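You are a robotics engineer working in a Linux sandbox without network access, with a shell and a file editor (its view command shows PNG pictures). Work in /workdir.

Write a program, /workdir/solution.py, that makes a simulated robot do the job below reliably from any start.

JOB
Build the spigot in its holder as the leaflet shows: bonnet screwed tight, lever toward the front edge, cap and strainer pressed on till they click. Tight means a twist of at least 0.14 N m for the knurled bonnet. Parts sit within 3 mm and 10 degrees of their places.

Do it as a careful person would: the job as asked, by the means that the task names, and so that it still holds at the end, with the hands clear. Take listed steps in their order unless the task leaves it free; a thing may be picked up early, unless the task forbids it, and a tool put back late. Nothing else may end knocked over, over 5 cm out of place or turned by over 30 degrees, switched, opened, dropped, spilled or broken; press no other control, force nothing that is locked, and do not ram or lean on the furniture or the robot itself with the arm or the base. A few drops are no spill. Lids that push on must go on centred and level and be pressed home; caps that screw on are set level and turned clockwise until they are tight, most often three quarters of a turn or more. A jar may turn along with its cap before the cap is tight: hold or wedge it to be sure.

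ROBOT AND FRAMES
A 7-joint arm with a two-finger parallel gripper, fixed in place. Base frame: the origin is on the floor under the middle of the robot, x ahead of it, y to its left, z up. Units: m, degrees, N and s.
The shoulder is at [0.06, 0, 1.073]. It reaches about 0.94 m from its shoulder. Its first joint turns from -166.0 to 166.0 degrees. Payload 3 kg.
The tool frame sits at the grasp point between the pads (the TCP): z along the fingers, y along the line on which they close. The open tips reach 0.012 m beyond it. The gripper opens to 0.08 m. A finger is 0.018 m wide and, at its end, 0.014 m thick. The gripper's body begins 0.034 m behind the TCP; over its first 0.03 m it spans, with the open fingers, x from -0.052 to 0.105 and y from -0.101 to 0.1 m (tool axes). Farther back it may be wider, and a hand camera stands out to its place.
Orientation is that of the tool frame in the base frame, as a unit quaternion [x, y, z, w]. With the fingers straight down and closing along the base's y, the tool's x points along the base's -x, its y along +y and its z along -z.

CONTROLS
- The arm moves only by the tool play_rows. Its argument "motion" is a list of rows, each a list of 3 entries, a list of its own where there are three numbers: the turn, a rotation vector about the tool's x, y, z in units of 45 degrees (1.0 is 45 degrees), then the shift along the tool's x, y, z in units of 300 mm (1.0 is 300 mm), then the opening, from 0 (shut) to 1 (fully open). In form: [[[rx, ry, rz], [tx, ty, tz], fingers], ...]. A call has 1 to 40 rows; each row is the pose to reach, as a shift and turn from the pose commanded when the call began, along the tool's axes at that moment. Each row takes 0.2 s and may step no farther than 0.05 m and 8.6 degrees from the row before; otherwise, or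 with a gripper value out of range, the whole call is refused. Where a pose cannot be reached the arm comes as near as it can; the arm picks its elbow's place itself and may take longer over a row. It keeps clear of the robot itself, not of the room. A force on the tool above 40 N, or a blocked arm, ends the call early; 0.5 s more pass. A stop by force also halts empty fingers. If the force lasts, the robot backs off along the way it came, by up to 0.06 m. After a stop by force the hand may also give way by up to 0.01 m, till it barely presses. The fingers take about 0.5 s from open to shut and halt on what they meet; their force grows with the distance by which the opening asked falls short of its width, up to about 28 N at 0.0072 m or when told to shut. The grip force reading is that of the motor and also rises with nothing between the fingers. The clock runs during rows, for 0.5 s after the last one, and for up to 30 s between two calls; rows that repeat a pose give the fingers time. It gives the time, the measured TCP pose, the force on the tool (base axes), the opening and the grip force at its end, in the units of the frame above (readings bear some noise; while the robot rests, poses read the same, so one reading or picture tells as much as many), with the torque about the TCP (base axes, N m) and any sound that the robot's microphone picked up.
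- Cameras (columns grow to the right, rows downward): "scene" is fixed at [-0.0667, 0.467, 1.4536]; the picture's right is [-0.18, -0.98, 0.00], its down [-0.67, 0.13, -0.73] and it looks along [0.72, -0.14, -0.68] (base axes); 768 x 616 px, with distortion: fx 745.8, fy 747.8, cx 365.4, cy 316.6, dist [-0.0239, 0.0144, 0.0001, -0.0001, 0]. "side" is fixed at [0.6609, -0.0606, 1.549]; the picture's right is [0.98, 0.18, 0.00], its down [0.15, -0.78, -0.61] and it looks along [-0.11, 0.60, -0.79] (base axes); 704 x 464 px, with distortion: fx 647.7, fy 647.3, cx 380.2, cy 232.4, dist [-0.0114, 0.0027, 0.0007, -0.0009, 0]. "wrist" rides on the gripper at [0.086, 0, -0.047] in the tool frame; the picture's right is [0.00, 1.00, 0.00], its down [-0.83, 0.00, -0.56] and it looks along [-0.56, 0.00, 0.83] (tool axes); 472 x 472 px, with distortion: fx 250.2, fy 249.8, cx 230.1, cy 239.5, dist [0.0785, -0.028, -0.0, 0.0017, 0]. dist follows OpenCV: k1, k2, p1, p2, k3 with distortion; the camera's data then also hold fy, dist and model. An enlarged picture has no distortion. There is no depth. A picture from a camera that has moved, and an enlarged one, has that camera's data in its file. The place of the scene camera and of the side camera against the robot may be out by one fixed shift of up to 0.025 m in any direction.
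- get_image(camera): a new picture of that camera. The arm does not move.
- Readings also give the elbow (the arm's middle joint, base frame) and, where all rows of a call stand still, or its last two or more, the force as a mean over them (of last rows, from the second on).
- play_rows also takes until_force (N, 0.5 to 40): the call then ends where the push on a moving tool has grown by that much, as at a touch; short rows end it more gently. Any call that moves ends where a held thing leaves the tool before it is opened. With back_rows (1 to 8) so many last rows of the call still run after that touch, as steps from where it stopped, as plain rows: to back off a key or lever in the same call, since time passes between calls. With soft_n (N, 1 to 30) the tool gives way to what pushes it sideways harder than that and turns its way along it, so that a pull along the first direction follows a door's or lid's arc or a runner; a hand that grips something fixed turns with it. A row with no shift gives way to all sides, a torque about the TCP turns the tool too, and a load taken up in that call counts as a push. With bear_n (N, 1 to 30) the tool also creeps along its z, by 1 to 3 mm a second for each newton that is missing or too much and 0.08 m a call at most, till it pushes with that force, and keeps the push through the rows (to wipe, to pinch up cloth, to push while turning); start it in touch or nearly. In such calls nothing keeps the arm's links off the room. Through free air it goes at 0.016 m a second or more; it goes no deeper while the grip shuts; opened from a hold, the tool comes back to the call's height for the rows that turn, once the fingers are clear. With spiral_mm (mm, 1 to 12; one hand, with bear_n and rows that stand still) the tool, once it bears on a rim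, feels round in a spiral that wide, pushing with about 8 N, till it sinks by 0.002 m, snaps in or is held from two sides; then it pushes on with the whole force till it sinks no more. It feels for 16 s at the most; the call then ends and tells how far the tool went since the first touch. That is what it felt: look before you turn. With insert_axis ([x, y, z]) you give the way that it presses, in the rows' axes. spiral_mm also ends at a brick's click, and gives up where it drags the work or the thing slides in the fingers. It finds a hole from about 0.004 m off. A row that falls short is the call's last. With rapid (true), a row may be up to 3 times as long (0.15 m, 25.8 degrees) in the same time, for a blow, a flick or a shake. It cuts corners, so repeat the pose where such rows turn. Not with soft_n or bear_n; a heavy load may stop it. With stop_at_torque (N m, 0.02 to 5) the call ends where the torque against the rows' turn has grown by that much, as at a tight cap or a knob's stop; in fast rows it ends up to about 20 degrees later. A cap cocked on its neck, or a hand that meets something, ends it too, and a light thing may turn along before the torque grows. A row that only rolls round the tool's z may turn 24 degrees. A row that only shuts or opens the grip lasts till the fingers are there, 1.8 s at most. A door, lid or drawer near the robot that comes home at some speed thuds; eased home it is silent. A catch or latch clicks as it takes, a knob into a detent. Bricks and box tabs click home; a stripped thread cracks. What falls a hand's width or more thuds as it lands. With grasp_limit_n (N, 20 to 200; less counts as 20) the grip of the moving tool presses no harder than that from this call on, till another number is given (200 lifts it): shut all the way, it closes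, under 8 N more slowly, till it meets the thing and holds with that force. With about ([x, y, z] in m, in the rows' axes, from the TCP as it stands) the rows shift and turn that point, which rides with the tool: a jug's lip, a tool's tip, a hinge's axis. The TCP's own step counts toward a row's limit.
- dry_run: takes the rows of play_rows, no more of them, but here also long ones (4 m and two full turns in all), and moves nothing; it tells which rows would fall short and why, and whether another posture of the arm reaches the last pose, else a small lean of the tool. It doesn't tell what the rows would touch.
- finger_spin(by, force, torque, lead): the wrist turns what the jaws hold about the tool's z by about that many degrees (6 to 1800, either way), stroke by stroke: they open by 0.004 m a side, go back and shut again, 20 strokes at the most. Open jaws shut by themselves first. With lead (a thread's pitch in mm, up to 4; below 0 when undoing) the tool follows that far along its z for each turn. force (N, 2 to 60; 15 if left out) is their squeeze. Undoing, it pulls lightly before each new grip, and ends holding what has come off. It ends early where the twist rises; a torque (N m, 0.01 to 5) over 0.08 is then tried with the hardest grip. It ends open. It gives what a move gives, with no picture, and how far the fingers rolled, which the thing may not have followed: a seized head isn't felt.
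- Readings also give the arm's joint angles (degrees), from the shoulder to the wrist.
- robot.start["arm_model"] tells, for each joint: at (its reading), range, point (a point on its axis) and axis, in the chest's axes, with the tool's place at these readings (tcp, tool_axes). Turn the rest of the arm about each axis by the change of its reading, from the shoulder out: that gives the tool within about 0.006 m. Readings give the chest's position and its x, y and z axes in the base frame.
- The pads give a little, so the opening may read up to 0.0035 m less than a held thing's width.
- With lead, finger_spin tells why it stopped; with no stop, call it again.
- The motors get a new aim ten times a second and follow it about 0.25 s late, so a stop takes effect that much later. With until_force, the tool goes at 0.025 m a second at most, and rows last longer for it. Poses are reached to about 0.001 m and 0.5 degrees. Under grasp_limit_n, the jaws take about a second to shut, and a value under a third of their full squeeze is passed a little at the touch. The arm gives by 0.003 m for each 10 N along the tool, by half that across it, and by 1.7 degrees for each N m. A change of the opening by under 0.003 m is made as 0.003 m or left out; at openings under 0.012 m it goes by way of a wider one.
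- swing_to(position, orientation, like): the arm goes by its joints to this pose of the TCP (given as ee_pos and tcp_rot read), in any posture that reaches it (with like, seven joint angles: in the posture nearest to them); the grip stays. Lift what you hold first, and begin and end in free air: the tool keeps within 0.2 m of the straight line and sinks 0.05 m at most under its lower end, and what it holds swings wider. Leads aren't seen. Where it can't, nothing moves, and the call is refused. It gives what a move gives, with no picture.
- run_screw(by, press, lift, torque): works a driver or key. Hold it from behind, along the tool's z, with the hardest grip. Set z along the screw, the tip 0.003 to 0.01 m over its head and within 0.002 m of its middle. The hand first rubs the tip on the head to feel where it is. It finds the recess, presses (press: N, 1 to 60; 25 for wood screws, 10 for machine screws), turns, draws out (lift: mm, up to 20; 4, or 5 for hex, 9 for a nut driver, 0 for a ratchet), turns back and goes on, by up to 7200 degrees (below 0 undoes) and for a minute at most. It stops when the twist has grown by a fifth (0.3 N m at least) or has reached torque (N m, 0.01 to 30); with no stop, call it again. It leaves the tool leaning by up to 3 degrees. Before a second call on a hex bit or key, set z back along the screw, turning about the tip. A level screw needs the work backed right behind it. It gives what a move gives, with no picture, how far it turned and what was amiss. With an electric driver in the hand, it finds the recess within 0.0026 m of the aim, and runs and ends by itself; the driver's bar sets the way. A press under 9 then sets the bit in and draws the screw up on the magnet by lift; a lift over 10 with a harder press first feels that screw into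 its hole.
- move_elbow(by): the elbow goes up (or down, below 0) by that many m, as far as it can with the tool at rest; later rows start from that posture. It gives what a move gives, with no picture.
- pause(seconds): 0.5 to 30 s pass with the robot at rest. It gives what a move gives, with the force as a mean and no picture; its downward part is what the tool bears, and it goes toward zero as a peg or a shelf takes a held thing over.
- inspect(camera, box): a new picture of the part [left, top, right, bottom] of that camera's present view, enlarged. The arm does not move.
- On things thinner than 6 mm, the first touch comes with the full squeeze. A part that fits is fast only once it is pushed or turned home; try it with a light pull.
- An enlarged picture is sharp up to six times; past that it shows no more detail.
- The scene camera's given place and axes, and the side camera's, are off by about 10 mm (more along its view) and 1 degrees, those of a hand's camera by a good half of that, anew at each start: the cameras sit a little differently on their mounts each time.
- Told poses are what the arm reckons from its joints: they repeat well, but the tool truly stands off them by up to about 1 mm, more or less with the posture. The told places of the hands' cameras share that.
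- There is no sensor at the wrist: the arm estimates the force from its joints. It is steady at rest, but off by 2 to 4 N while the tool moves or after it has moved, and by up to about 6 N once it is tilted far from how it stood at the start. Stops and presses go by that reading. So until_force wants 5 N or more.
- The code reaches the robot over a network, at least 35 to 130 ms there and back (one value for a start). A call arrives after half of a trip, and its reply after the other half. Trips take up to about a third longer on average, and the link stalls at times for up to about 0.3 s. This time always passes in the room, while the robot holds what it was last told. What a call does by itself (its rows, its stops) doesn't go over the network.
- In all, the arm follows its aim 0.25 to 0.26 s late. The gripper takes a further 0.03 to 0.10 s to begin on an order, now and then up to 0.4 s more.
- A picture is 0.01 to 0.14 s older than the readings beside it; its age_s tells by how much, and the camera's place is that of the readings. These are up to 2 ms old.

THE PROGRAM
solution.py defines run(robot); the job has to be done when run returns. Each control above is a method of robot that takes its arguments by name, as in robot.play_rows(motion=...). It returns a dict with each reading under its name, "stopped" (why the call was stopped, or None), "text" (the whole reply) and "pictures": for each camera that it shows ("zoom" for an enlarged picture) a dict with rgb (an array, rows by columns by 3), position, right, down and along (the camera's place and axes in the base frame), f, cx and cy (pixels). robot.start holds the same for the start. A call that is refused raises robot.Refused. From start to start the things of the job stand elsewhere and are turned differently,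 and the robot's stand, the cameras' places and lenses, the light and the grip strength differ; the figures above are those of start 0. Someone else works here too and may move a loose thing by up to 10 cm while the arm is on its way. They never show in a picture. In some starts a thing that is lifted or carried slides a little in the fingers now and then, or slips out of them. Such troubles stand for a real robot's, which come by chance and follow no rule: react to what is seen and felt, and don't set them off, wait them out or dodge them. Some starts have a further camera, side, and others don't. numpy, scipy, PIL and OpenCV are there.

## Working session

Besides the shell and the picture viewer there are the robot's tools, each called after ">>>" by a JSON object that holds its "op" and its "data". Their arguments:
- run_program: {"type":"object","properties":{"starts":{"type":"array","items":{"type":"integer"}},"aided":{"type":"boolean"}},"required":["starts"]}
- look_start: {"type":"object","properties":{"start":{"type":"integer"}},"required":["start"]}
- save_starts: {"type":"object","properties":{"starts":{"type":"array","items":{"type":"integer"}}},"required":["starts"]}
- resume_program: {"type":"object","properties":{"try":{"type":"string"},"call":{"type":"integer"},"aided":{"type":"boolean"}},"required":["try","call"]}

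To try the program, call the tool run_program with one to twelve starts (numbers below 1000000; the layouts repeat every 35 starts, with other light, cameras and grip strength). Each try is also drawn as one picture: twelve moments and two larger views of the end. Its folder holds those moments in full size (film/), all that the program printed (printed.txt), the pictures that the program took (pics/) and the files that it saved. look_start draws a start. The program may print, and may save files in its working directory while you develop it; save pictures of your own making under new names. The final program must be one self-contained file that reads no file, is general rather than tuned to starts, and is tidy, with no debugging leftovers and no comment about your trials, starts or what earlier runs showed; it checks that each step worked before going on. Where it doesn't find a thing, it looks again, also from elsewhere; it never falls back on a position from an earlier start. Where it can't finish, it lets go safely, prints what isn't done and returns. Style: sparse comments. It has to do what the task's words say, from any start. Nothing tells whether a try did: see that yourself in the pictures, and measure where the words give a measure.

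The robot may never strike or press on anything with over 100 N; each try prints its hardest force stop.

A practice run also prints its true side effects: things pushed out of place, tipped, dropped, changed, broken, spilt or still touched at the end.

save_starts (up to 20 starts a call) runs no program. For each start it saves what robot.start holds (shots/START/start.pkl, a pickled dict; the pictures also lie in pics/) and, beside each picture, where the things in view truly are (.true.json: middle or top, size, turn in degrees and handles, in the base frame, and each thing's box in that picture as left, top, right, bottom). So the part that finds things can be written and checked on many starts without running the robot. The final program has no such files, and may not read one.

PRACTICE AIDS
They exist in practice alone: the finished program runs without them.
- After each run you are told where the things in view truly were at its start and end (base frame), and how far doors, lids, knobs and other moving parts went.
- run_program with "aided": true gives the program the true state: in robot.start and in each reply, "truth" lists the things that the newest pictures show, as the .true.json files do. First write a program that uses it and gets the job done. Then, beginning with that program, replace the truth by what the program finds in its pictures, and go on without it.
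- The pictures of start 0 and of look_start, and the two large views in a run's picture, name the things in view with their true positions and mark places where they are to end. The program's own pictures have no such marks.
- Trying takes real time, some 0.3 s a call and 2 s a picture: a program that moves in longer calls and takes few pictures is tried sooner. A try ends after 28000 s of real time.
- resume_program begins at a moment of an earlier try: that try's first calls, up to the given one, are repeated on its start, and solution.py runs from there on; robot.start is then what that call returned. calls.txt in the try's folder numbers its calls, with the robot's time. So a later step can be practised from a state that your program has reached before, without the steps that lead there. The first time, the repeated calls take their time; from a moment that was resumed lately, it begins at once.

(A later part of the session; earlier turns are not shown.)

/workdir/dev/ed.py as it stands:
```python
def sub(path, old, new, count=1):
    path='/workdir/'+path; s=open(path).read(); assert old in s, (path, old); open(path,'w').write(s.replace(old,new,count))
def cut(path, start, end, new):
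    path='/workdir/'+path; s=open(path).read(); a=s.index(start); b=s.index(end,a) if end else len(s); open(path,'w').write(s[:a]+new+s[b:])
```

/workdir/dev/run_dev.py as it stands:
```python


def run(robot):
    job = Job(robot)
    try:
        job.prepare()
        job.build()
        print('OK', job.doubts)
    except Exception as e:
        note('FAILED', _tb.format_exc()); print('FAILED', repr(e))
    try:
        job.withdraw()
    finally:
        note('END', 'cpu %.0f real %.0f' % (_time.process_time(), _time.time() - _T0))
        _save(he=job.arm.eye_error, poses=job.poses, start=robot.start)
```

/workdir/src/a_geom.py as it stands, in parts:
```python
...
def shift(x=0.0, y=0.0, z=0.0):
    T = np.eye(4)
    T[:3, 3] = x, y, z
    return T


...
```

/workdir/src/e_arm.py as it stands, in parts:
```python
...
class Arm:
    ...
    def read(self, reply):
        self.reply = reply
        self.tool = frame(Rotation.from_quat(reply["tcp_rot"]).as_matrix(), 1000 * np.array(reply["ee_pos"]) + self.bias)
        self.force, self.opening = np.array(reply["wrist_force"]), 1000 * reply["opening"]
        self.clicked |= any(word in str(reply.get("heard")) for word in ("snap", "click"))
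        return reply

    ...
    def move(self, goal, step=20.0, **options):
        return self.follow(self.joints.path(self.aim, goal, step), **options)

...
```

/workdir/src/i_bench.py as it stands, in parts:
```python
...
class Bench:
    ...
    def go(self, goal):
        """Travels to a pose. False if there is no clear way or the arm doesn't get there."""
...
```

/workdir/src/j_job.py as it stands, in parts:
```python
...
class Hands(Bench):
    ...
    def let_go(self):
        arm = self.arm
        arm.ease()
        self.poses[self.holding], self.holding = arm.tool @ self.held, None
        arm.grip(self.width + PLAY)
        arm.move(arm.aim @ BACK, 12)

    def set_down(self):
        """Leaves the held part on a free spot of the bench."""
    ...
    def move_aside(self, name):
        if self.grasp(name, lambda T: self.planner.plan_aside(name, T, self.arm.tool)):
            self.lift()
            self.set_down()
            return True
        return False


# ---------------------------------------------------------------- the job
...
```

```bash
cd /workdir; export OMP_NUM_THREADS=1; python3 - <<'E'
exec(open('dev/ed.py').read())
sub('src/j_job.py','''                self.set_down()
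        self.go(shift(z=max''','''                self.set_down()
        if self.holding:
            arm.move(shift(z=self.room.level - arm.aim[2, 3]) @ arm.aim, 5, until_force=6)
            self.let_go()
        self.go(shift(z=max''')
E
dev/build.sh dev/run_dev.py; cat dev/sum.sh dev/n.sh; (timeout 3000 python3 dev/t7.py $(seq 0 34) > v/t7.txt 2>&1 &)
```

```text
2107 solution.py
#!/bin/bash
for d in /workdir/runs/$1_start*; do echo "== $(basename $d)"; grep -E "AGAIN|FAILED|hemmed|END|heard|body off|lever yaw|set down|no route|passed its limit|blocked" $d/notes.txt | cut -c1-${W:-110}; done
#!/bin/bash
# usage: n.sh run from to  -- compact notes between two patterns
sed -n "/${2:-.}/,/${3:-^NEVER}/p" /workdir/runs/$1/notes.txt | grep -v "again holder" | sed 's/stopped: stopped in row \([0-9]*\): the force.*as far along as the tool got/STOP row \1/; s/; chest.*//' | cut -c1-${W:-165}
```

>>> {"op": "run_program", "data": {"starts": [4,8,14,2,16,17,18,19], "aided": true}}

```text
start 4: the program ran to its end; ended at 256 s after 169 calls; force stops 0; side effects: none; picture: runs/045_start4/film.png
truly, at the start (base frame, m): spigot body middle [0.597, 0.11, 0.758], turned 135.0 degrees; valve liner middle [0.656, 0.196, 0.755], turned -154.0 degrees; valve core middle [0.698, 0.318, 0.773], turned -46.0 degrees; stem seal middle [0.94, 0.046, 0.755], turned -54.0 degrees; spigot lever middle [0.75, -0.047, 0.746], turned 36.0 degrees; shank gasket middle [0.896, 0.013, 0.762], turned -144.0 degrees; knurled bonnet middle [0.701, 0.233, 0.75], turned -36.0 degrees; stem cap middle [0.746, -0.137, 0.748], turned -35.0 degrees; mesh strainer middle [0.853, -0.024, 0.757], turned 113.0 degrees
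truly, at the end (base frame, m): spigot body middle [0.769, 0.086, 0.792], turned -44.0 degrees; valve liner middle [0.769, 0.086, 0.794], turned -134.0 degrees; valve core middle [0.769, 0.086, 0.811], turned -133.0 degrees; stem seal middle [0.654, -0.003, 0.742], turned 56.0 degrees; spigot lever middle [0.75, -0.047, 0.746], turned 36.0 degrees; shank gasket middle [0.896, 0.013, 0.762], turned -143.0 degrees; knurled bonnet middle [0.701, 0.233, 0.75], turned -36.0 degrees; stem cap middle [0.746, -0.137, 0.748], turned -35.0 degrees; mesh strainer middle [0.853, -0.024, 0.757], turned 118.0 degrees; parts rest middle [0.895, 0.013, 0.748], turned -54.0 degrees; gift bottle middle [0.486, 0.242, 0.812], turned -70.0 degrees; gift bottle middle [0.547, 0.302, 0.812], turned -45.0 degrees; gift bottle middle [0.607, 0.362, 0.812], turned -20.0 degrees
FAILED Unfinished("the seal can't be reached")

start 8: the program ran to its end; ended at 722 s after 477 calls; force stops 0; side effects: none; picture: runs/045_start8/film.png
truly, at the start (base frame, m): spigot body middle [0.535, 0.625, 0.758], turned -64.0 degrees; valve liner middle [0.357, 0.425, 0.755], turned -140.0 degrees; valve core middle [0.589, 0.362, 0.773], turned -44.0 degrees; stem seal middle [0.654, 0.618, 0.755], turned 2.0 degrees; spigot lever middle [0.483, 0.386, 0.746], turned 9.0 degrees; shank gasket middle [0.656, 0.563, 0.762], turned -88.0 degrees; knurled bonnet middle [0.442, 0.564, 0.75], turned 65.0 degrees; stem cap middle [0.634, 0.407, 0.748], turned 14.0 degrees; mesh strainer middle [0.663, 0.506, 0.757], turned 169.0 degrees
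truly, at the end (base frame, m): spigot body middle [0.535, 0.505, 0.792], turned 0.0 degrees; valve liner middle [0.535, 0.505, 0.793], turned 179.0 degrees; valve core middle [0.535, 0.505, 0.811], turned -177.0 degrees; stem seal middle [0.535, 0.505, 0.811], turned 133.0 degrees; spigot lever middle [0.536, 0.484, 0.828], turned 3.0 degrees; shank gasket middle [0.565, 0.504, 0.792], turned -90.0 degrees; knurled bonnet middle [0.535, 0.505, 0.812], turned 66.0 degrees; stem cap middle [0.535, 0.505, 0.843], turned 105.0 degrees; mesh strainer middle [0.602, 0.504, 0.792], turned 85.0 degrees; parts rest middle [0.656, 0.563, 0.748], turned 3.0 degrees; spigot leaflet middle [0.512, 0.833, 0.873], turned -9.0 degrees; gift bottle middle [0.223, 0.5, 0.812], turned 0.0 degrees; gift bottle middle [0.223, 0.585, 0.812], turned 25.0 degrees; gift bottle middle [0.223, 0.415, 0.812], turned -25.0 degrees; mint infuser middle [0.995, 0.505, 0.763], turned 0.0 degrees; berry infuser middle [0.995, 0.415, 0.763], turned 0.0 degrees
OK []

start 14: the program ran to its end; ended at 175 s after 138 calls; force stops 0; side effects: none; picture: runs/045_start14/film.png
truly, at the start (base frame, m): spigot body middle [0.048, 0.653, 0.758], turned 12.0 degrees; valve liner middle [0.16, 0.639, 0.755], turned -30.0 degrees; valve core middle [0.067, 0.561, 0.773], turned -139.0 degrees; stem seal middle [0.359, 0.805, 0.755], turned 11.0 degrees; spigot lever middle [0.287, 0.555, 0.746], turned 88.0 degrees; shank gasket middle [0.37, 0.751, 0.762], turned -79.0 degrees; knurled bonnet middle [0.097, 0.728, 0.75], turned -42.0 degrees; stem cap middle [0.404, 0.585, 0.748], turned -18.0 degrees; mesh strainer middle [0.385, 0.696, 0.757], turned 178.0 degrees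; gift bottle middle [-0.077, 0.615, 0.812], turned -25.0 degrees; carrying handle middle [-0.245, 0.576, 0.761], turned 90.0 degrees; handle rest middle [-0.245, 0.575, 0.749], turned 0.0 degrees
truly, at the end (base frame, m): spigot body middle [0.048, 0.653, 0.758], turned 12.0 degrees; valve liner middle [0.16, 0.639, 0.755], turned -30.0 degrees; valve core middle [0.067, 0.561, 0.773], turned -139.0 degrees; stem seal middle [0.359, 0.805, 0.755], turned 11.0 degrees; spigot lever middle [0.287, 0.555, 0.746], turned 88.0 degrees; shank gasket middle [0.37, 0.751, 0.762], turned -79.0 degrees; knurled bonnet middle [0.097, 0.728, 0.75], turned -42.0 degrees; stem cap middle [0.404, 0.585, 0.748], turned -18.0 degrees; mesh strainer middle [0.385, 0.696, 0.757], turned 178.0 degrees; gift bottle middle [-0.077, 0.615, 0.812], turned -25.0 degrees; gift bottle middle [-0.077, 0.7, 0.812], turned 0.0 degrees; carrying handle middle [-0.245, 0.576, 0.761], turned 90.0 degrees; handle rest middle [-0.245, 0.575, 0.749], turned 0.0 degrees; gift bottle middle [-0.077, 0.785, 0.812], turned 25.0 degrees
FAILED Unfinished('the wrist camera could not be matched to the holder')

start 2: the program ran to its end; ended at 691 s after 441 calls; force stops 0; side effects: none; picture: runs/045_start2/film.png
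truly, at the start (base frame, m): spigot body middle [0.212, 0.398, 0.758], turned 177.0 degrees; valve liner middle [0.323, 0.348, 0.755], turned -68.0 degrees; valve core middle [0.438, 0.357, 0.773], turned 102.0 degrees; stem seal middle [0.564, 0.528, 0.755], turned -37.0 degrees; spigot lever middle [0.439, 0.286, 0.746], turned 69.0 degrees; shank gasket middle [0.531, 0.484, 0.762], turned -127.0 degrees; knurled bonnet middle [0.37, 0.575, 0.75], turned -139.0 degrees; stem cap middle [0.522, 0.362, 0.748], turned -2.0 degrees; mesh strainer middle [0.5, 0.436, 0.757], turned 129.0 degrees; parts rest middle [0.53, 0.483, 0.748], turned -37.0 degrees; gift bottle middle [0.073, 0.45, 0.812], turned 0.0 degrees; gift bottle middle [0.073, 0.365, 0.812], turned -25.0 degrees; gift bottle middle [0.073, 0.535, 0.812], turned 25.0 degrees; spigot leaflet middle [0.334, 0.773, 0.873], turned -6.0 degrees
truly, at the end (base frame, m): spigot body middle [0.384, 0.455, 0.792], turned 0.0 degrees; valve liner middle [0.385, 0.455, 0.794], turned -91.0 degrees; valve core middle [0.385, 0.456, 0.811], turned 3.0 degrees; stem seal middle [0.384, 0.455, 0.811], turned -112.0 degrees; spigot lever middle [0.386, 0.434, 0.828], turned 3.0 degrees; shank gasket middle [0.414, 0.455, 0.792], turned -90.0 degrees; knurled bonnet middle [0.384, 0.455, 0.812], turned 172.0 degrees; stem cap middle [0.385, 0.456, 0.843], turned 19.0 degrees; mesh strainer middle [0.451, 0.455, 0.792], turned -91.0 degrees; parts rest middle [0.531, 0.483, 0.748], turned -37.0 degrees; spigot leaflet middle [0.334, 0.773, 0.873], turned -6.0 degrees; gift bottle middle [0.073, 0.45, 0.812], turned 0.0 degrees; gift bottle middle [0.073, 0.535, 0.812], turned 25.0 degrees; gift bottle middle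 [0.073, 0.365, 0.812], turned -25.0 degrees; mint infuser middle [0.845, 0.455, 0.763], turned 0.0 degrees; ginger infuser middle [0.845, 0.545, 0.763], turned 0.0 degrees
OK []

start 16: the program ran to its end; ended at 611 s after 401 calls; force stops 1, the hardest at 40 N; side effects: none; picture: runs/045_start16/film.png
truly, at the start (base frame, m): spigot body middle [0.172, 0.66, 0.758], turned -95.0 degrees; valve liner middle [0.412, 0.74, 0.755], turned 86.0 degrees; valve core middle [0.086, 0.545, 0.773], turned 161.0 degrees; stem seal middle [0.488, 0.663, 0.755], turned -34.0 degrees; spigot lever middle [0.332, 0.475, 0.746], turned -164.0 degrees; shank gasket middle [0.457, 0.617, 0.762], turned -124.0 degrees; knurled bonnet middle [0.343, 0.733, 0.75], turned 99.0 degrees; stem cap middle [0.441, 0.489, 0.748], turned -6.0 degrees; mesh strainer middle [0.429, 0.567, 0.757], turned 133.0 degrees
truly, at the end (base frame, m): spigot body middle [0.334, 0.604, 0.792], turned 0.0 degrees; valve liner middle [0.334, 0.605, 0.793], turned 91.0 degrees; valve core middle [0.334, 0.605, 0.811], turned -4.0 degrees; stem seal middle [0.335, 0.604, 0.811], turned -15.0 degrees; spigot lever middle [0.333, 0.583, 0.829], turned -4.0 degrees; shank gasket middle [0.364, 0.604, 0.791], turned -90.0 degrees; knurled bonnet middle [0.334, 0.604, 0.812], turned 84.0 degrees; stem cap middle [0.334, 0.605, 0.843], turned 10.0 degrees; mesh strainer middle [0.401, 0.605, 0.792], turned -90.0 degrees; parts rest middle [0.457, 0.617, 0.748], turned -34.0 degrees; spigot leaflet middle [0.277, 0.888, 0.873], turned 5.0 degrees; gift bottle middle [0.023, 0.6, 0.812], turned 0.0 degrees; gift bottle middle [0.023, 0.685, 0.812], turned 25.0 degrees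; gift bottle middle [0.023, 0.515, 0.812], turned -25.0 degrees; mint infuser middle [0.795, 0.605, 0.763], turned 0.0 degrees; berry infuser middle [0.795, 0.515, 0.763], turned 0.0 degrees
OK []

start 17: the program ran to its end; ended at 1257 s after 595 calls; force stops 0; side effects: none; picture: runs/045_start17/film.png
truly, at the start (base frame, m): spigot body middle [0.459, 0.383, 0.758], turned 90.0 degrees; valve liner middle [0.645, 0.342, 0.755], turned 144.0 degrees; valve core middle [0.63, 0.389, 0.773], turned -40.0 degrees; stem seal middle [0.748, 0.546, 0.755], turned -6.0 degrees; spigot lever middle [0.537, 0.368, 0.746], turned -12.0 degrees; shank gasket middle [0.743, 0.491, 0.762], turned -96.0 degrees; knurled bonnet middle [0.475, 0.493, 0.75], turned 29.0 degrees; stem cap middle [0.697, 0.351, 0.748], turned -108.0 degrees; mesh strainer middle [0.741, 0.434, 0.757], turned 161.0 degrees
truly, at the end (base frame, m): spigot body middle [0.583, 0.504, 0.792], turned 0.0 degrees; valve liner middle [0.584, 0.505, 0.793], turned 180.0 degrees; valve core middle [0.584, 0.504, 0.811], turned -176.0 degrees; stem seal middle [0.584, 0.504, 0.811], turned 166.0 degrees; spigot lever middle [0.585, 0.483, 0.829], turned 4.0 degrees; shank gasket middle [0.613, 0.504, 0.792], turned 90.0 degrees; knurled bonnet middle [0.583, 0.504, 0.812], turned -21.0 degrees; stem cap middle [0.584, 0.504, 0.843], turned -107.0 degrees; mesh strainer middle [0.65, 0.504, 0.792], turned 90.0 degrees; parts rest middle [0.743, 0.491, 0.748], turned -6.0 degrees; spigot leaflet middle [0.521, 0.818, 0.873], turned 3.0 degrees; gift bottle middle [0.273, 0.5, 0.812], turned 0.0 degrees; gift bottle middle [0.273, 0.415, 0.812], turned -25.0 degrees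; gift bottle middle [0.273, 0.585, 0.812], turned 25.0 degrees
FAILED KeyError('strainer')

start 18: the program ran to its end; ended at 657 s after 443 calls; force stops 0; side effects: none; picture: runs/045_start18/film.png
truly, at the start (base frame, m): spigot body middle [0.459, 0.644, 0.758], turned -164.0 degrees; valve liner middle [0.389, 0.724, 0.755], turned -69.0 degrees; valve core middle [0.316, 0.47, 0.773], turned 120.0 degrees; stem seal middle [0.536, 0.597, 0.755], turned -41.0 degrees; spigot lever middle [0.226, 0.53, 0.746], turned 171.0 degrees; shank gasket middle [0.5, 0.556, 0.762], turned -131.0 degrees; knurled bonnet middle [0.284, 0.576, 0.75], turned -123.0 degrees; stem cap middle [0.334, 0.329, 0.748], turned -23.0 degrees; mesh strainer middle [0.466, 0.51, 0.757], turned 125.0 degrees; gift bottle middle [0.098, 0.701, 0.812], turned -70.0 degrees; gift bottle middle [0.158, 0.762, 0.812], turned -45.0 degrees; gift bottle middle [0.218, 0.822, 0.812], turned -20.0 degrees
truly, at the end (base frame, m): spigot body middle [0.382, 0.545, 0.792], turned -45.0 degrees; valve liner middle [0.382, 0.545, 0.793], turned -44.0 degrees; valve core middle [0.382, 0.545, 0.811], turned 135.0 degrees; stem seal middle [0.382, 0.545, 0.811], turned 112.0 degrees; spigot lever middle [0.367, 0.53, 0.828], turned -45.0 degrees; shank gasket middle [0.403, 0.524, 0.792], turned -135.0 degrees; knurled bonnet middle [0.381, 0.545, 0.812], turned -141.0 degrees; stem cap middle [0.382, 0.545, 0.843], turned -14.0 degrees; mesh strainer middle [0.429, 0.498, 0.792], turned 46.0 degrees; parts rest middle [0.499, 0.555, 0.748], turned -41.0 degrees; spigot leaflet middle [0.563, 0.799, 0.873], turned -50.0 degrees; gift bottle middle [0.158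, 0.762, 0.812], turned -45.0 degrees; gift bottle middle [0.098, 0.701, 0.812], turned -70.0 degrees; gift bottle middle [0.218, 0.822, 0.812], turned -20.0 degrees; mint infuser middle [0.707, 0.219, 0.763], turned -45.0 degrees; berry infuser middle [0.643, 0.156, 0.763], turned -45.0 degrees
OK []

start 19: the program ran to its end; ended at 586 s after 407 calls; force stops 0; side effects: none; picture: runs/045_start19/film.png
truly, at the start (base frame, m): spigot body middle [0.241, 0.42, 0.758], turned -10.0 degrees; valve liner middle [0.342, 0.653, 0.755], turned 30.0 degrees; valve core middle [0.124, 0.563, 0.773], turned -126.0 degrees; stem seal middle [0.44, 0.585, 0.755], turned -10.0 degrees; spigot lever middle [0.409, 0.377, 0.746], turned -29.0 degrees; shank gasket middle [0.43, 0.53, 0.762], turned -100.0 degrees; knurled bonnet middle [0.267, 0.631, 0.75], turned -107.0 degrees; stem cap middle [0.507, 0.495, 0.748], turned 16.0 degrees; mesh strainer middle [0.424, 0.474, 0.757], turned 156.0 degrees; gift bottle middle [0.023, 0.5, 0.812], turned 0.0 degrees; gift bottle middle [0.023, 0.415, 0.812], turned -25.0 degrees; gift bottle middle [0.023, 0.585, 0.812], turned 25.0 degrees; parts rest middle [0.429, 0.53, 0.748], turned -10.0 degrees; carrying handle middle [-0.145, 0.376, 0.761], turned 90.0 degrees
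truly, at the end (base frame, m): spigot body middle [0.335, 0.505, 0.792], turned 0.0 degrees; valve liner middle [0.335, 0.505, 0.793], turned 0.0 degrees; valve core middle [0.335, 0.505, 0.811], turned 177.0 degrees; stem seal middle [0.335, 0.504, 0.811], turned -7.0 degrees; spigot lever middle [0.334, 0.484, 0.828], turned -2.0 degrees; shank gasket middle [0.365, 0.505, 0.792], turned -90.0 degrees; knurled bonnet middle [0.335, 0.505, 0.812], turned -104.0 degrees; stem cap middle [0.335, 0.505, 0.843], turned 73.0 degrees; mesh strainer middle [0.402, 0.505, 0.792], turned 101.0 degrees; parts rest middle [0.429, 0.529, 0.748], turned -11.0 degrees; spigot leaflet middle [0.33, 0.833, 0.873], turned 6.0 degrees; gift bottle middle [0.023, 0.5, 0.812], turned 0.0 degrees; gift bottle middle [0.023, 0.585, 0.812], turned 25.0 degrees; gift bottle middle [0.023, 0.415, 0.812], turned -25.0 degrees; mint infuser middle [0.795, 0.505, 0.763], turned 0.0 degrees; ginger infuser middle [0.795, 0.595, 0.763], turned 0.0 degrees
OK []
```

```bash
cd /workdir; dev/sum.sh 045; cat v/t7.txt
```

```text
== 045_start14
c129 FAILED Traceback (most recent call last):
c131 END cpu 129 real 464
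== 045_start16
c35 AGAIN the body is not where it was
c124    stopped: stopped in row 2: the force on the tool passed its limit at 40 N (the readings are from after
c263 lever yaw -3.37 core -3.17 [('core', [0.337, 0.605, 0.811], -3.0, 0), ('seal', [0.338, 0.605, 0.811], -14
c298    heard snap in play_rows
c370    heard snap in play_rows
c376 body off [-1.78 0.54 0.23 | 0.3 0.0 1.0]
c388 body off [-1.73 -0.14 0.01 | 0.0 -0.0 -0.6]
c400 body off [-0.93 -0.49 0.00 | -0.0 0.0 -0.7]
c401 END cpu 146 real 855
== 045_start17
c28 hemmed in strainer
c38 strainer set down at [-162.4 88.8 11.5 | z 0.175 -0.985 -0.001 yaw -177.4] settles [-162.4 88.8 11.5 | z 0
c273 lever yaw 82.28 core 82.20 [('core', [0.586, 0.505, 0.811], -98.0, 0), ('seal', [0.587, 0.505, 0.811], -1
c303 AGAIN the lever is not on its base
c347 lever yaw 1.59 core 0.12 [('core', [0.587, 0.505, 0.811], -178.0, 0), ('seal', [0.587, 0.505, 0.811], 163
c382    heard snap in play_rows
c398 AGAIN the gasket has left the fingers
c427 gasket set down at [-160.0 -145.0 3.0 | z 0.001 -0.000 1.000 yaw 79.8] settles [-160.0 -145.0 3.0 | z 0.0
c432 AGAIN the gasket had to be set down first
c443 gasket set down at [-160.0 -145.0 3.0 | z 0.001 -0.000 1.000 yaw 139.8] settles [-160.0 -145.0 3.0 | z 0.
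c448 AGAIN the gasket had to be set down first
c462 AGAIN the gasket has left the fingers
c482 gasket set down at [-160.0 -145.0 3.0 | z 0.001 -0.000 1.000 yaw 19.9] settles [-160.0 -145.0 3.0 | z 0.0
c487 AGAIN the gasket had to be set down first
c504 gasket set down at [-160.0 -145.0 33.3 | z 0.936 -0.351 -0.001 yaw 73.8] settles [-160.0 -145.0 15.9 | z 
c510 AGAIN the gasket had to be set down first
c578    heard snap in play_rows
c586 body off [-2.06 -0.53 -0.04 | -0.1 0.1 1.1]
c593 AGAIN the strainer is not where it was
c594 FAILED Traceback (most recent call last):
c595 END cpu 578 real 1642
== 045_start18
c249 lever yaw -87.97 core -87.70 [('core', [0.384, 0.544, 0.811], 47.0, 0), ('seal', [0.384, 0.543, 0.811], 2
c269 lever yaw 0.59 core 0.34 [('core', [0.384, 0.544, 0.811], 135.0, 0), ('seal', [0.384, 0.544, 0.811], 112.
c305    heard snap in play_rows
c319    no route [514.1 570.3 796.2 | z 0.003 -0.002 -1.000 yaw -131.6] [450.7 510.3 793.5 | z -0.229 -0.248 -
c320    no route [514.1 570.3 796.0 | z 0.003 -0.002 -1.000 yaw -131.6] [473.7 486.6 794.0 | z -0.229 -0.248 -
c321    no route [514.1 570.3 796.0 | z 0.003 -0.002 -1.000 yaw -131.6] [450.0 509.6 793.8 | z -0.228 -0.249 -
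c322    no route [514.1 570.2 796.0 | z 0.003 -0.002 -1.000 yaw -131.6] [473.7 486.6 794.0 | z -0.228 -0.249 -
c323    no route [514.1 570.3 796.0 | z 0.003 -0.002 -1.000 yaw -131.6] [450.0 509.6 793.9 | z -0.229 -0.247 -
c324 gasket set down at [-160.0 -145.0 15.9 | z 0.267 0.964 -0.000 yaw -23.2] settles [-160.0 -145.0 15.9 | z 
c331 AGAIN the gasket would not go in
c402    heard snap in play_rows
c408 body off [-1.60 0.80 0.09 | 0.1 -0.3 -0.4]
c420 body off [0.37 0.54 -0.00 | -0.0 -0.0 1.4]
c432 body off [-1.75 0.52 0.01 | 0.0 0.0 1.5]
c443 END cpu 155 real 907
== 045_start19
c244 lever yaw -12.58 core -13.89 [('core', [0.336, 0.505, 0.811], 167.0, 0), ('seal', [0.336, 0.504, 0.811], 
c263 lever yaw 1.45 core 3.85 [('core', [0.336, 0.505, 0.811], 180.0, 0), ('seal', [0.337, 0.504, 0.811], -4.0
c302    heard snap in play_rows
c387    heard snap in play_rows
c394 body off [-1.90 0.64 0.07 | 0.1 -0.0 -0.5]
c406 body off [-0.11 0.08 -0.00 | -0.0 -0.0 0.6]
c407 END cpu 128 real 795
== 045_start2
c32 AGAIN the body is not where it was
c204 AGAIN the bonnet has left the fingers
c272 lever yaw 64.45 core 64.21 [('core', [0.386, 0.455, 0.811], 65.0, 0), ('seal', [0.386, 0.454, 0.811], -51
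c302 lever yaw -1.17 core -1.03 [('core', [0.386, 0.455, 0.811], 1.0, 1), ('seal', [0.386, 0.455, 0.811], -114
c338    heard snap in play_rows
c407    heard snap in play_rows
c416 body off [-2.42 -0.21 -0.01 | -0.0 0.3 0.7]
c428 body off [-1.00 0.29 0.00 | -0.0 -0.0 1.1]
c440 body off [-0.88 0.26 0.01 | -0.0 0.0 -1.1]
c441 END cpu 199 real 977
== 045_start4
c33 hemmed in seal
c43 seal set down at [-20.0 -145.0 4.8 | z -0.067 -0.141 0.988 yaw 64.6] settles [-20.0 -145.0 2.3 | z 0.001 -
c46 seal set down at [-20.0 -145.0 4.1 | z 0.001 -0.000 1.000 yaw -35.4] settles [-20.0 -145.0 2.3 | z 0.001 -
c168 FAILED Traceback (most recent call last):
c169 END cpu 84 real 431
== 045_start8
c263 lever yaw 84.28 core 84.90 [('core', [0.535, 0.505, 0.811], -96.0, 0), ('seal', [0.535, 0.504, 0.811], -1
c293 lever yaw -1.27 core -0.68 [('core', [0.535, 0.505, 0.811], -179.0, 1), ('seal', [0.535, 0.505, 0.811], 1
c329    heard snap in play_rows
c343    no route [655.8 577.6 804.5 | z -0.029 0.499 -0.866 yaw -87.8] [606.3 525.4 794.4 | z -0.008 -0.257 -0
c344    no route [655.8 577.6 804.4 | z -0.029 0.499 -0.866 yaw -87.8] [606.3 525.4 794.4 | z -0.009 -0.257 -0
c345    no route [655.8 577.6 804.4 | z -0.029 0.499 -0.866 yaw -87.8] [606.3 525.4 794.4 | z -0.008 -0.257 -0
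c346    no route [655.8 577.6 804.4 | z -0.029 0.499 -0.866 yaw -87.8] [606.3 525.4 794.4 | z -0.008 -0.258 -0
c347    no route [655.8 577.6 804.4 | z -0.029 0.499 -0.866 yaw -87.8] [606.3 525.4 794.4 | z -0.008 -0.258 -0
c348 gasket set down at [-160.0 -145.0 15.9 | z 0.982 0.191 -0.001 yaw -79.1] settles [-160.0 -145.0 15.9 | z 
c354 AGAIN the gasket would not go in
c415 AGAIN the strainer has left the fingers
c455    heard snap in play_rows
c464 body off [-1.71 -0.45 0.01 | 0.1 0.1 -0.5]
c476 body off [-0.35 0.16 0.00 | 0.0 0.0 -0.4]
c477 END cpu 225 real 1035
0 bod 0>0|lin 10>10 p0|cor 0>0|sea 0>0 p0|bon 0>0|lev 0>0|cap 10>10 p0|gas 20>21 p20|str 13>11 p0 20s
1 bod 0>0|lin 0>0 p0|cor 0>0|sea 20>20 p0|bon 0>0|lev 0>0w12|cap 0>0 p0|gas 15>20w6 p20|str 13>11 p0 20s
2 bod 0>0|lin 0>0 p0|cor 0>0|sea 0>0 p0|bon 0>0|lev 0>0|cap 0>0 p0|gas 0>20w6 p20|str 13>11 p0 50s
3 bod 0>0|lin 0>0 p0|cor 34>34|sea 20>20 p0|bon 10>10|lev 10>10|cap 0>0 p0|gas 18>11 p25|str 13>11 p0 81s
4 bod 0>0|lin 0>0 p0|cor 0>0|seal NONE p0|bon 0>0|lev 0>0w12|cap 0>0 p0|gas 30>36 p25|strainer NONE p0 42s
5 bod 0>0|lin 0>0 p0|cor 0>0|sea 20>20 p0|bon 10>10|lev 0>0|cap 20>20 p0|gas 15>15w6 p25|str 3>5d2 p0 43s
6 bod 0>0|lin 0>0 p0|cor 0>0|sea 0>0 p0|bon 0>0|lev 0>0|cap 0>0 p0|gas 0>25w6 p20|str 13>11 p0 13s
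7 bod 0>0|lin 0>0 p0|cor 0>0|sea 10>10 p0|bon 25>25|lev 0>0|cap 0>0 p0|gas 0>20w6 p20|str 13>11 p0 40s
8 bod 0>0|lin 0>0 p0|cor 0>0|sea 25>25 p0|bon 0>0|lev 0>0|cap 0>0 p0|gas 30>15w6 p25|str 3>5d2 p0 19s
9 bod 0>0|lin 0>0 p0|cor 0>0|sea 0>0 p0|bon 0>0|lev 0>0w62|cap 0>0 p0|gas 15>20w6 p20|str 13>11 p0 21s
10 bod 0>0|lin 0>0 p0|cor 0>0|sea 0>0 p0|bon 0>0|lev 0>0w62|cap 0>0 p0|gas 20>21 p20|str 13>11 p0 74s
11 bod 0>0|lin 0>0 p0|cor 0>0|sea 0>0 p0|bon 10>10|lev 0>0|cap 10>10 p0|gas 10>18d22 p20|str 13>11 p0 53s
12 bod 0>0|lin 10>10 p0|cor 0>0|sea 0>0 p0|bon 0>0|lev 0>0|cap 0>0 p0|gas 0>20w6 p20|str 13>11 p0 14s
13 bod 0>0|lin 10>10 p0|cor 0>0|sea 10>10 p0|bon 0>0|lev 0>0|cap 0>0 p0|gas 20>28 p25|str 13>11 p15 36s
14 bod 0>0|lin 0>0 p0|cor 0>0|sea 25>25 p0|bon 0>0|lev 0>0|cap 0>0 p0|gas 20>28 p20|str 13>11 p0 24s
15 bod 10>10|lin 0>0 p0|cor 0>0|sea 25>25 p0|bon 10>10|lev 0>0w12|cap 0>0 p0|gas 30>15w6 p25|strainer NONE p0 27s
16 bod 0>0|lin 20>20 p0|cor 34>34|sea 10>10 p0|bon 10>10|lev 0>0w62|cap 0>0 p0|gas 0>15w6 p20|str 13>11 p0 18s
17 bod 0>0|lin 0>0 p0|cor 0>0|sea 34>34 p0|bon 0>0|lev 0>0|cap 10>10 p0|gas 30>20w6 p25|str 7>46 p10 18s
18 bod 0>0|lin 10>10 p0|cor 0>0|sea 0>0 p0|bon 0>0|lev 0>0|cap 0>0 p0|gas 0>20w6 p30|str 13>11 p0 10s
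19 bod 0>0|lin 0>0 p0|cor 0>0|sea 0>0 p0|bon 0>0|lev 0>0|cap 0>0 p0|gas 0>25w6 p20|str 13>11 p0 10s
20 bod 0>0|lin 0>0 p0|cor 0>0|seal NONE p0|bon 0>0|lev 10>10|cap 0>0 p0|gas 30>20w6 p20|str 3>5d2 p0 16s
21 bod 0>0|lin 29>29 p0|cor 0>0|seal NONE p0|bon 0>0|lev 20>20|cap 0>0 p0|gasket NONE p25|str 3>5d2 p15 18s
22 bod 0>0|lin 0>0 p0|cor 0>0|seal NONE p0|bon 0>0|lev 0>0w62|cap 0>0 p0|gas 20>25 p10|strainer NONE p15 17s
23 bod 0>0|lin 0>0 p0|cor 0>0|sea 10>10 p0|bon 0>0|lev 10>10w12|cap 0>0 p0|gas 0>20w6 p20|str 13>11 p0 11s
24 bod 0>0|lin 0>0 p0|cor 0>0|sea 0>0 p0|bon 10>10|lev 0>0|cap 0>0 p0|gas 0>20w6 p20|str 13>11 p0 28s
25 bod 0>0|lin 0>0 p0|cor 0>0|seal NONE p0|bon 0>0|lev 0>0|cap 0>0 p0|gas 30>36 p25|strainer NONE p0 19s
26 bod 0>0|lin 0>0 p0|cor 0>0|sea 0>0 p0|bon 0>0|lev 0>0|cap 0>0 p0|gas 0>25w6 p20|str 13>11 p0 24s
27 bod 0>0|lin 10>10 p0|cor 0>0|sea 0>0 p0|bon 10>10|lev 10>10w12|cap 0>0 p0|gas 0>20w6 p20|str 13>11 p0 26s
28 bod 0>0|lin 0>0 p0|cor 0>0|sea 20>20 p0|bon 10>10|lev 10>10w62|cap 0>0 p0|gas 15>20w6 p20|str 3>5d2 p0 36s
29 bod 0>0|lin 0>0 p0|cor 0>0|sea 10>10 p0|bon 0>0|lev 10>10|cap 0>0 p0|gas 0>15w6 p20|str 13>11 p0 23s
30 bod 0>0|lin 0>0 p0|cor 0>0|sea 10>10 p0|bon 0>0|lev 0>0|cap 0>0 p0|gas 0>20w6 p20|str 13>11 p0 21s
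31 bod 29>29|lin 0>0 p0|cor 0>0|sea 20>20 p0|bonnet NONE|lev 0>0w62|cap 0>0 p0|gas 18>11 p25|str 13>11 p0 53s
32 bod 0>0|lin 0>0 p0|cor 20>20|sea 29>29 p0|bon 20>20|lev 0>0w12|cap 0>0 p0|gas 20>28 p36|strainer NONE p15 34s
33 bod 10>10|lin 0>0 p0|cor 0>0|sea 20>20 p0|bon 0>0|lev 0>0|cap 0>0 p0|gas 10>14 p20|str 3>5d2 p0 27s
34 bod 0>0|lin 10>10 p0|cor 0>0|sea 20>20 p0|bon 10>10|lev 0>0|cap 0>0 p0|gas 30>15w6 p25|strainer NONE p0 22s
```

```bash
cd /workdir; dev/n.sh 045_start14 | head -40; echo; dev/n.sh 045_start4 "hemmed" | grep -v "stayed\|push " | head -70
```

```text
c5 holder [231.73 702.34 742.24 | 0.3 0.1 -0.2] 0.85
c7 calibration 1 2 [-2.87 -2.27 4.14 | 0.3 -0.0 0.0] [236.65 704.30 739.64 | 0.0 -0.0 -0.5] 0.18
c7 bench [-2.4, -1.4, 45.5]
c8    elbow raised 286.20 [19.2, -87.7, 71.5, 143.4, 75.3, 66.3, -80.6]
c13 rest [-54.32 989.19 739.64 | 0.0 0.0 5.2] 0.48
c14 spot [-75.00 -70.00 14.00 | -0.0 0.0 0.5] liner 0.77 #6
c15 spot [-210.00 -50.00 14.00 | -0.0 0.0 0.5] body 0.76 #7
c16 spot [-170.00 -140.00 14.00 | -0.0 0.0 0.5] core 0.68 #8
c17 spot [-168.47 -143.76 34.22 | -0.0 0.0 0.5] core 0.65 #9
c18 spot [-135.00 10.00 14.00 | -0.0 0.0 0.5] bonnet 0.72 #10
c19 spot [-138.13 23.45 15.14 | -0.0 0.0 0.5] bonnet 0.69 #11
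c20 spot [110.00 95.00 14.00 | -0.0 0.0 0.5] seal 0.54 #12
c21 spot [136.84 115.80 2.37 | -0.0 0.0 0.5] seal 0.54 #13
c22 spot [-285.00 -105.00 14.00 | -0.0 0.0 0.5] None 0 #14
c23 spot [-375.00 -140.00 14.00 | -0.0 0.0 0.5] None 0 #15
c24 spot [-135.00 -60.00 14.00 | -0.0 0.0 0.5] None 0 #16
c25 spot [105.00 65.00 14.00 | -0.0 0.0 0.5] gasket 0.61 #17
c26 spot [140.86 52.48 15.92 | -0.0 0.0 0.5] gasket 0.62 #18
c27    elbow raised 286.21 [19.2, -87.7, 71.5, 143.4, 75.3, 66.3, -80.6]
c32 rest [-53.61 982.96 739.64 | 0.0 0.0 5.2] 0.47
c33 spot [100.00 95.00 14.00 | -0.0 0.0 0.5] None 0 #21
c34 spot [-375.00 -140.00 14.00 | -0.0 0.0 0.5] None 0 #22
c35 spot [-285.00 -110.00 14.00 | -0.0 0.0 0.5] None 0 #23
c36 spot [105.00 65.00 14.00 | -0.0 0.0 0.5] None 0 #24
c37 spot [95.00 35.00 14.00 | -0.0 0.0 0.5] None 0 #25
c38 spot [-305.00 -90.00 14.00 | -0.0 0.0 0.5] strainer 0.45 #26
c39 spot [-324.26 -94.51 11.59 | -0.0 0.0 0.5] strainer 0.47 #27
c40 spot [-305.00 -125.00 14.00 | -0.0 0.0 0.5] None 0 #28
c41 spot [-285.00 -75.00 14.00 | -0.0 0.0 0.5] None 0 #29
c42 spot [105.00 125.00 14.00 | -0.0 0.0 0.5] None 0 #30
c43 spot [-145.00 -60.00 14.00 | -0.0 0.0 0.5] None 0 #31
c44    elbow raised 286.21 [19.2, -87.7, 71.5, 143.4, 75.3, 66.3, -80.6]
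c49 spot [-280.00 -125.00 14.00 | -0.0 0.0 0.5] None 0 #33
c50 spot [100.00 95.00 14.00 | -0.0 0.0 0.5] None 0 #34
c51 spot [-375.00 -140.00 14.00 | -0.0 0.0 0.5] None 0 #35
c52 spot [-270.00 -95.00 14.00 | -0.0 0.0 0.5] None 0 #36
c53 spot [105.00 65.00 14.00 | -0.0 0.0 0.5] None 0 #37
c54 spot [95.00 35.00 14.00 | -0.0 0.0 0.5] None 0 #38
c55 spot [-140.00 -60.00 14.00 | -0.0 0.0 0.5] None 0 #39
c56 spot [-300.00 -105.00 14.00 | -0.0 0.0 0.5] None 0 #40

c33 hemmed in seal
c33 seal plan lean 39 roll -184 G [-1.1 -1.8 10.0 | z 0.321 0.557 -0.766 yaw 60.0] 25.70
c36 seal lies [940.8 46.3 754.4 | z 0.012 0.014 1.000 yaw -53.7] 0.85 change [-0.67 -1.25 -0.19 | 0.0 0.0 -0.0] #25
c36 seal plan lean 39 roll -184 G [-1.1 -1.8 10.0 | z 0.321 0.557 -0.766 yaw 60.0] 25.70
c39 seal lies [940.7 46.5 754.5 | z 0.010 0.012 1.000 yaw -53.6] 0.85 change [-0.21 -0.01 0.12 | 0.2 -0.0 0.2] #26
c43 in hand [-5.0 0.0 9.5 | z 0.633 0.014 -0.774 yaw -179.5] 0.85 change [0.0, 0.4, -0.5] [0.6, 0.5, 0.9] open 24.80 24.10 #27
c43 seal set down at [-20.0 -145.0 4.8 | z -0.067 -0.141 0.988 yaw 64.6] settles [-20.0 -145.0 2.3 | z 0.001 -0.000 1.000 yaw 64.7]
c46 in hand [-5.0 0.1 11.2 | z 0.639 0.020 -0.769 yaw -179.4] 0.80 change [0.0, 0.0, 1.7] [0.2, -0.5, 0.3] open 24.10 24.10 #28
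c46 seal set down at [-20.0 -145.0 4.1 | z 0.001 -0.000 1.000 yaw -35.4] settles [-20.0 -145.0 2.3 | z 0.001 -0.000 1.000 yaw -35.4]
c49 in hand [-5.0 0.0 11.2 | z 0.638 0.022 -0.770 yaw -179.4] 0.81 change [0.0, -0.0, 0.0] [0.1, 0.1, 0.1] open 24.10 23.90 #29
c52 DONE prepare
c52 body plan lean 0 roll -123 G [-0.0 0.0 35.2 | z 0.000 0.000 -1.000 yaw 180.0] 34.10
c55 body lies [597.9 110.0 739.9 | z -0.001 0.002 1.000 yaw 134.5] 0.84 change [0.71 0.48 0.22 | -0.0 -0.1 -0.0] #30
c55 body plan lean 0 roll -123 G [-0.0 0.0 35.2 | z 0.000 0.000 -1.000 yaw 180.0] 34.10
c58 body lies [597.9 110.3 740.0 | z -0.001 0.003 1.000 yaw 134.5] 0.78 change [0.27 -0.15 0.06 | 0.0 0.0 -0.0] #31
c62 in hand [-0.6 0.2 34.9 | z 0.003 -0.007 -1.000 yaw -179.9] 0.75 change [0.2, -0.3, -0.0] [-0.1, 0.1, -0.1] open 33.70 24.40 #32
c62 body deliver lean 0 roll 52 drop 0.0
c65 in hand [-0.4 0.3 34.9 | z 0.001 -0.010 -1.000 yaw -180.0] 0.74 change [0.2, 0.1, -0.0] [-0.2, 0.1, -0.1] open 33.70 23.70 #33
c68 in hand [-0.5 0.3 35.0 | z 0.001 -0.009 -1.000 yaw -179.9] 0.71 change [-0.0, -0.0, 0.0] [0.1, 0.0, 0.0] open 33.70 24.30 #35
c71 in hand [-0.5 0.3 34.9 | z -0.000 -0.010 -1.000 yaw -179.9] 0.67 change [-0.1, 0.0, -0.0] [-0.1, 0.1, -0.0] open 33.70 23.80 #36
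c71 body inserted [-0.14 0.46 -0.05 | 0.2 0.2 0.1] [-1.6, 0.2, 0.4] False
c75 body on base [-0.32 0.51 0.03 | 0.1 0.1 0.0] 0.80 #38
c75 DONE body
c75 liner plan lean 0 roll -7 G [-0.0 0.0 28.0 | z 0.000 0.000 -1.000 yaw 180.0] 26.00
c77 liner lies [657.5 196.5 739.7 | z -0.001 -0.000 1.000 yaw 115.7] 0.87 change [-0.3 0.4 0.9 | z 0.002 -0.003 1.000 yaw 90.3] #39
c77 liner plan lean 0 roll -8 G [0.0 0.0 28.0 | z -0.000 -0.000 -1.000 yaw 90.0] 26.00
c80 liner lies [657.6 196.0 739.8 | z 0.001 0.000 1.000 yaw -154.4] 0.82 change [-0.5 0.1 0.1 | z -0.001 -0.002 1.000 yaw 89.9] #40
c84 in hand [-0.0 0.0 28.1 | z -0.005 0.001 -1.000 yaw 0.0] 0.76 change [0.2, -0.0, -0.2] [0.0, 0.4, -0.2] open 25.40 24.40 #41
c84 liner deliver lean 0 roll -38 drop 17.5
c86 in hand [-0.1 -0.0 28.1 | z -0.007 0.002 -1.000 yaw -0.0] 0.76 change [-0.1, -0.0, 0.0] [0.1, 0.1, -0.1] open 25.40 23.90 #42
c88    again body [-0.22 0.20 0.01 | 0.0 0.0 0.1] 0.75 #44
c90 in hand [0.0 -0.0 28.0 | z -0.006 0.001 -1.000 yaw -0.2] 0.76 change [0.1, 0.0, -0.0] [-0.1, -0.0, -0.1] open 25.40 23.80 #45
c92    STOP row 8 [-0.6, -0.9, 2.4]
c93 in hand [0.0 -0.0 28.0 | z -0.008 0.001 -1.000 yaw -0.4] 0.69 change [0.0, -0.0, -0.0] [-0.0, 0.1, -0.2] open 25.40 24.40 #46
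c93 liner inserted [-0.29 0.47 25.18 | -0.1 -0.3 0.0] [-0.6, -0.9, 2.4] False
c97    again body [-0.10 -0.38 -0.00 | 0.0 0.0 -0.0] 0.65 #48
c98 liner on base [0.4 0.2 25.1 | z 0.000 0.004 1.000 yaw -90.3] 0.70 #49
c98 liner press lean 0 roll -38
c101    again body [0.01 0.04 0.00 | -0.0 0.0 0.1] 0.68 #51
c124    again body [-0.72 -0.91 -0.01 | 0.0 -0.0 -0.4] 0.65 #53
c125 liner on base [0.1 0.1 2.2 | z 0.006 0.007 1.000 yaw -90.3] 0.66 #54
c125 liner felt 0.33 seen 2.16
c125 liner press lean 0 roll -37
c128    again body [0.05 0.27 0.01 | 0.0 0.0 0.1] 0.69 #56
c142    again body [-0.72 -0.08 0.00 | 0.0 -0.0 0.6] 0.70 #58
c143 liner on base [0.3 -0.1 0.3 | z -0.039 0.018 0.999 yaw -90.3] 0.70 #59
c143 liner felt -0.13 seen 0.27
c143    truth [('body', [0.769, 0.086, 0.792], -45.0, 0), ('liner', [0.769, 0.086, 0.794], -135.0, 3)]
c143 DONE liner
c143 core plan lean 0 roll -75 G [-0.0 0.0 46.2 | z 0.000 -0.000 -1.000 yaw 150.0] 10.00
c145 core lies [698.7 318.3 739.5 | z -0.000 0.001 1.000 yaw 132.5] 0.78 change [0.42 0.45 0.47 | 0.0 -0.1 0.6] #60
c145 core plan lean 0 roll -76 G [-0.0 0.0 46.2 | z 0.000 -0.000 -1.000 yaw 150.0] 10.00
c148 core lies [698.4 318.2 739.7 | z 0.001 0.001 1.000 yaw 132.7] 0.84 change [0.17 0.21 0.21 | 0.0 -0.0 0.2] #61
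c152 in hand [0.4 -0.2 46.7 | z -0.000 0.006 -1.000 yaw 150.2] 0.76 change [-0.1, -0.5, 0.0] [0.4, -0.0, 0.6] open 9.20 24.30 #62
c152 core deliver lean 0 roll -8 drop 0.0
c154 in hand [0.5 -0.2 46.7 | z -0.004 0.006 -1.000 yaw 150.5] 0.72 change [0.1, -0.0, 0.1] [0.0, 0.2, 0.3] open 9.20 24.10 #63
c156    again body [-0.01 -0.12 -0.00 | 0.0 0.0 -0.0] 0.74 #65
c158 in hand [0.5 -0.2 46.7 | z -0.005 0.006 -1.000 yaw 150.8] 0.66 change [0.0, 0.0, 0.0] [-0.0, 0.1, 0.2] open 9.20 23.80 #66
c161 in hand [0.3 -0.3 46.7 | z 0.001 0.007 -1.000 yaw 151.0] 0.61 change [-0.3, -0.1, -0.0] [0.1, -0.3, 0.2] open 9.20 24.20 #67
c161 core inserted [0.77 -0.52 -0.34 | -0.1 -0.3 -0.1] [-0.1, 1.5, 2.2] False
c165    again body [0.33 0.03 0.01 | 0.0 0.0 0.2] 0.67 #69
c166 core on base [-0.3 0.2 0.1 | z 0.007 -0.012 1.000 yaw 178.6] 0.68 #70
c166 DONE core
c166 seal plan lean 0 roll -25 G [0.0 -0.0 9.9 | z -0.000 0.000 -1.000 yaw -75.0] 25.70
c168 seal lies [655.5 -1.8 741.6 | z 0.002 0.001 1.000 yaw -80.5] 0.79 change [-1.00 0.66 -0.57 | -0.2 -0.0 -0.0] #71
c168 FAILED Traceback (most recent call last):
  File "solution.py", line 2099, in run
    job.build()
    ~~~~~~~~~^^
  File "solution.py", line 2016, in build
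```

```bash
cd /workdir; head -12 runs/045_start14/calls.txt | cut -c1-400; python3 - <<'E'
import pickle
d=pickle.load(open('runs/045_start14/log.pkl','rb'))
print(d['start']['joint angles'], d['start']['ee_pos'], d['start']['arm_model']['range'])
for v in d['views'][:6]: print(v['call'], v['joints'], v['tool'][:3,3].round(), v['tool'][:3,2].round(2), v['tool'][:3,0].round(2))
E
```

```text
1 1.2 s play_rows
2 7.4 s play_rows
3 8.7 s play_rows
4 8.8 s inspect
5 8.9 s inspect
6 9.3 s inspect
7 9.4 s inspect
8 10.6 s move_elbow
9 11.4 s play_rows
10 12.4 s play_rows
11 13.2 s play_rows
12 13.3 s inspect
[62.5, -39.0, 51.2, 137.3, 31.0, 72.4, 96.1] [-0.1632, 0.3569, 1.0949] [[-164.0, 164.0], [-99.0, 99.0], [-164.0, 164.0], [6.0, 174.0], [-164.0, 164.0], [-33.0, 179.0], [-209.0, 119.0]]
4 [19.1, -87.7, 71.5, 143.3, 75.3, 66.3, -80.7] [  -2.  475. 1069.] [ 0.3   0.45 -0.84] [ 0.72 -0.68 -0.12]
5 [19.1, -87.7, 71.5, 143.3, 75.3, 66.3, -80.7] [  -3.  475. 1069.] [ 0.3   0.45 -0.84] [ 0.72 -0.68 -0.12]
6 [19.1, -87.7, 71.5, 143.3, 75.3, 66.3, -80.7] [  -3.  475. 1069.] [ 0.3   0.45 -0.84] [ 0.72 -0.68 -0.12]
7 [19.1, -87.7, 71.5, 143.3, 75.3, 66.3, -80.7] [  -3.  475. 1069.] [ 0.3   0.45 -0.84] [ 0.72 -0.68 -0.12]
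12 [19.2, -87.7, 71.5, 143.4, 75.3, 66.3, -80.6] [  -3.  475. 1069.] [ 0.3   0.45 -0.84] [ 0.72 -0.68 -0.12]
13 [19.2, -87.7, 71.5, 143.4, 75.3, 66.3, -80.6] [  -3.  475. 1069.] [ 0.3   0.45 -0.84] [ 0.72 -0.68 -0.12]
```

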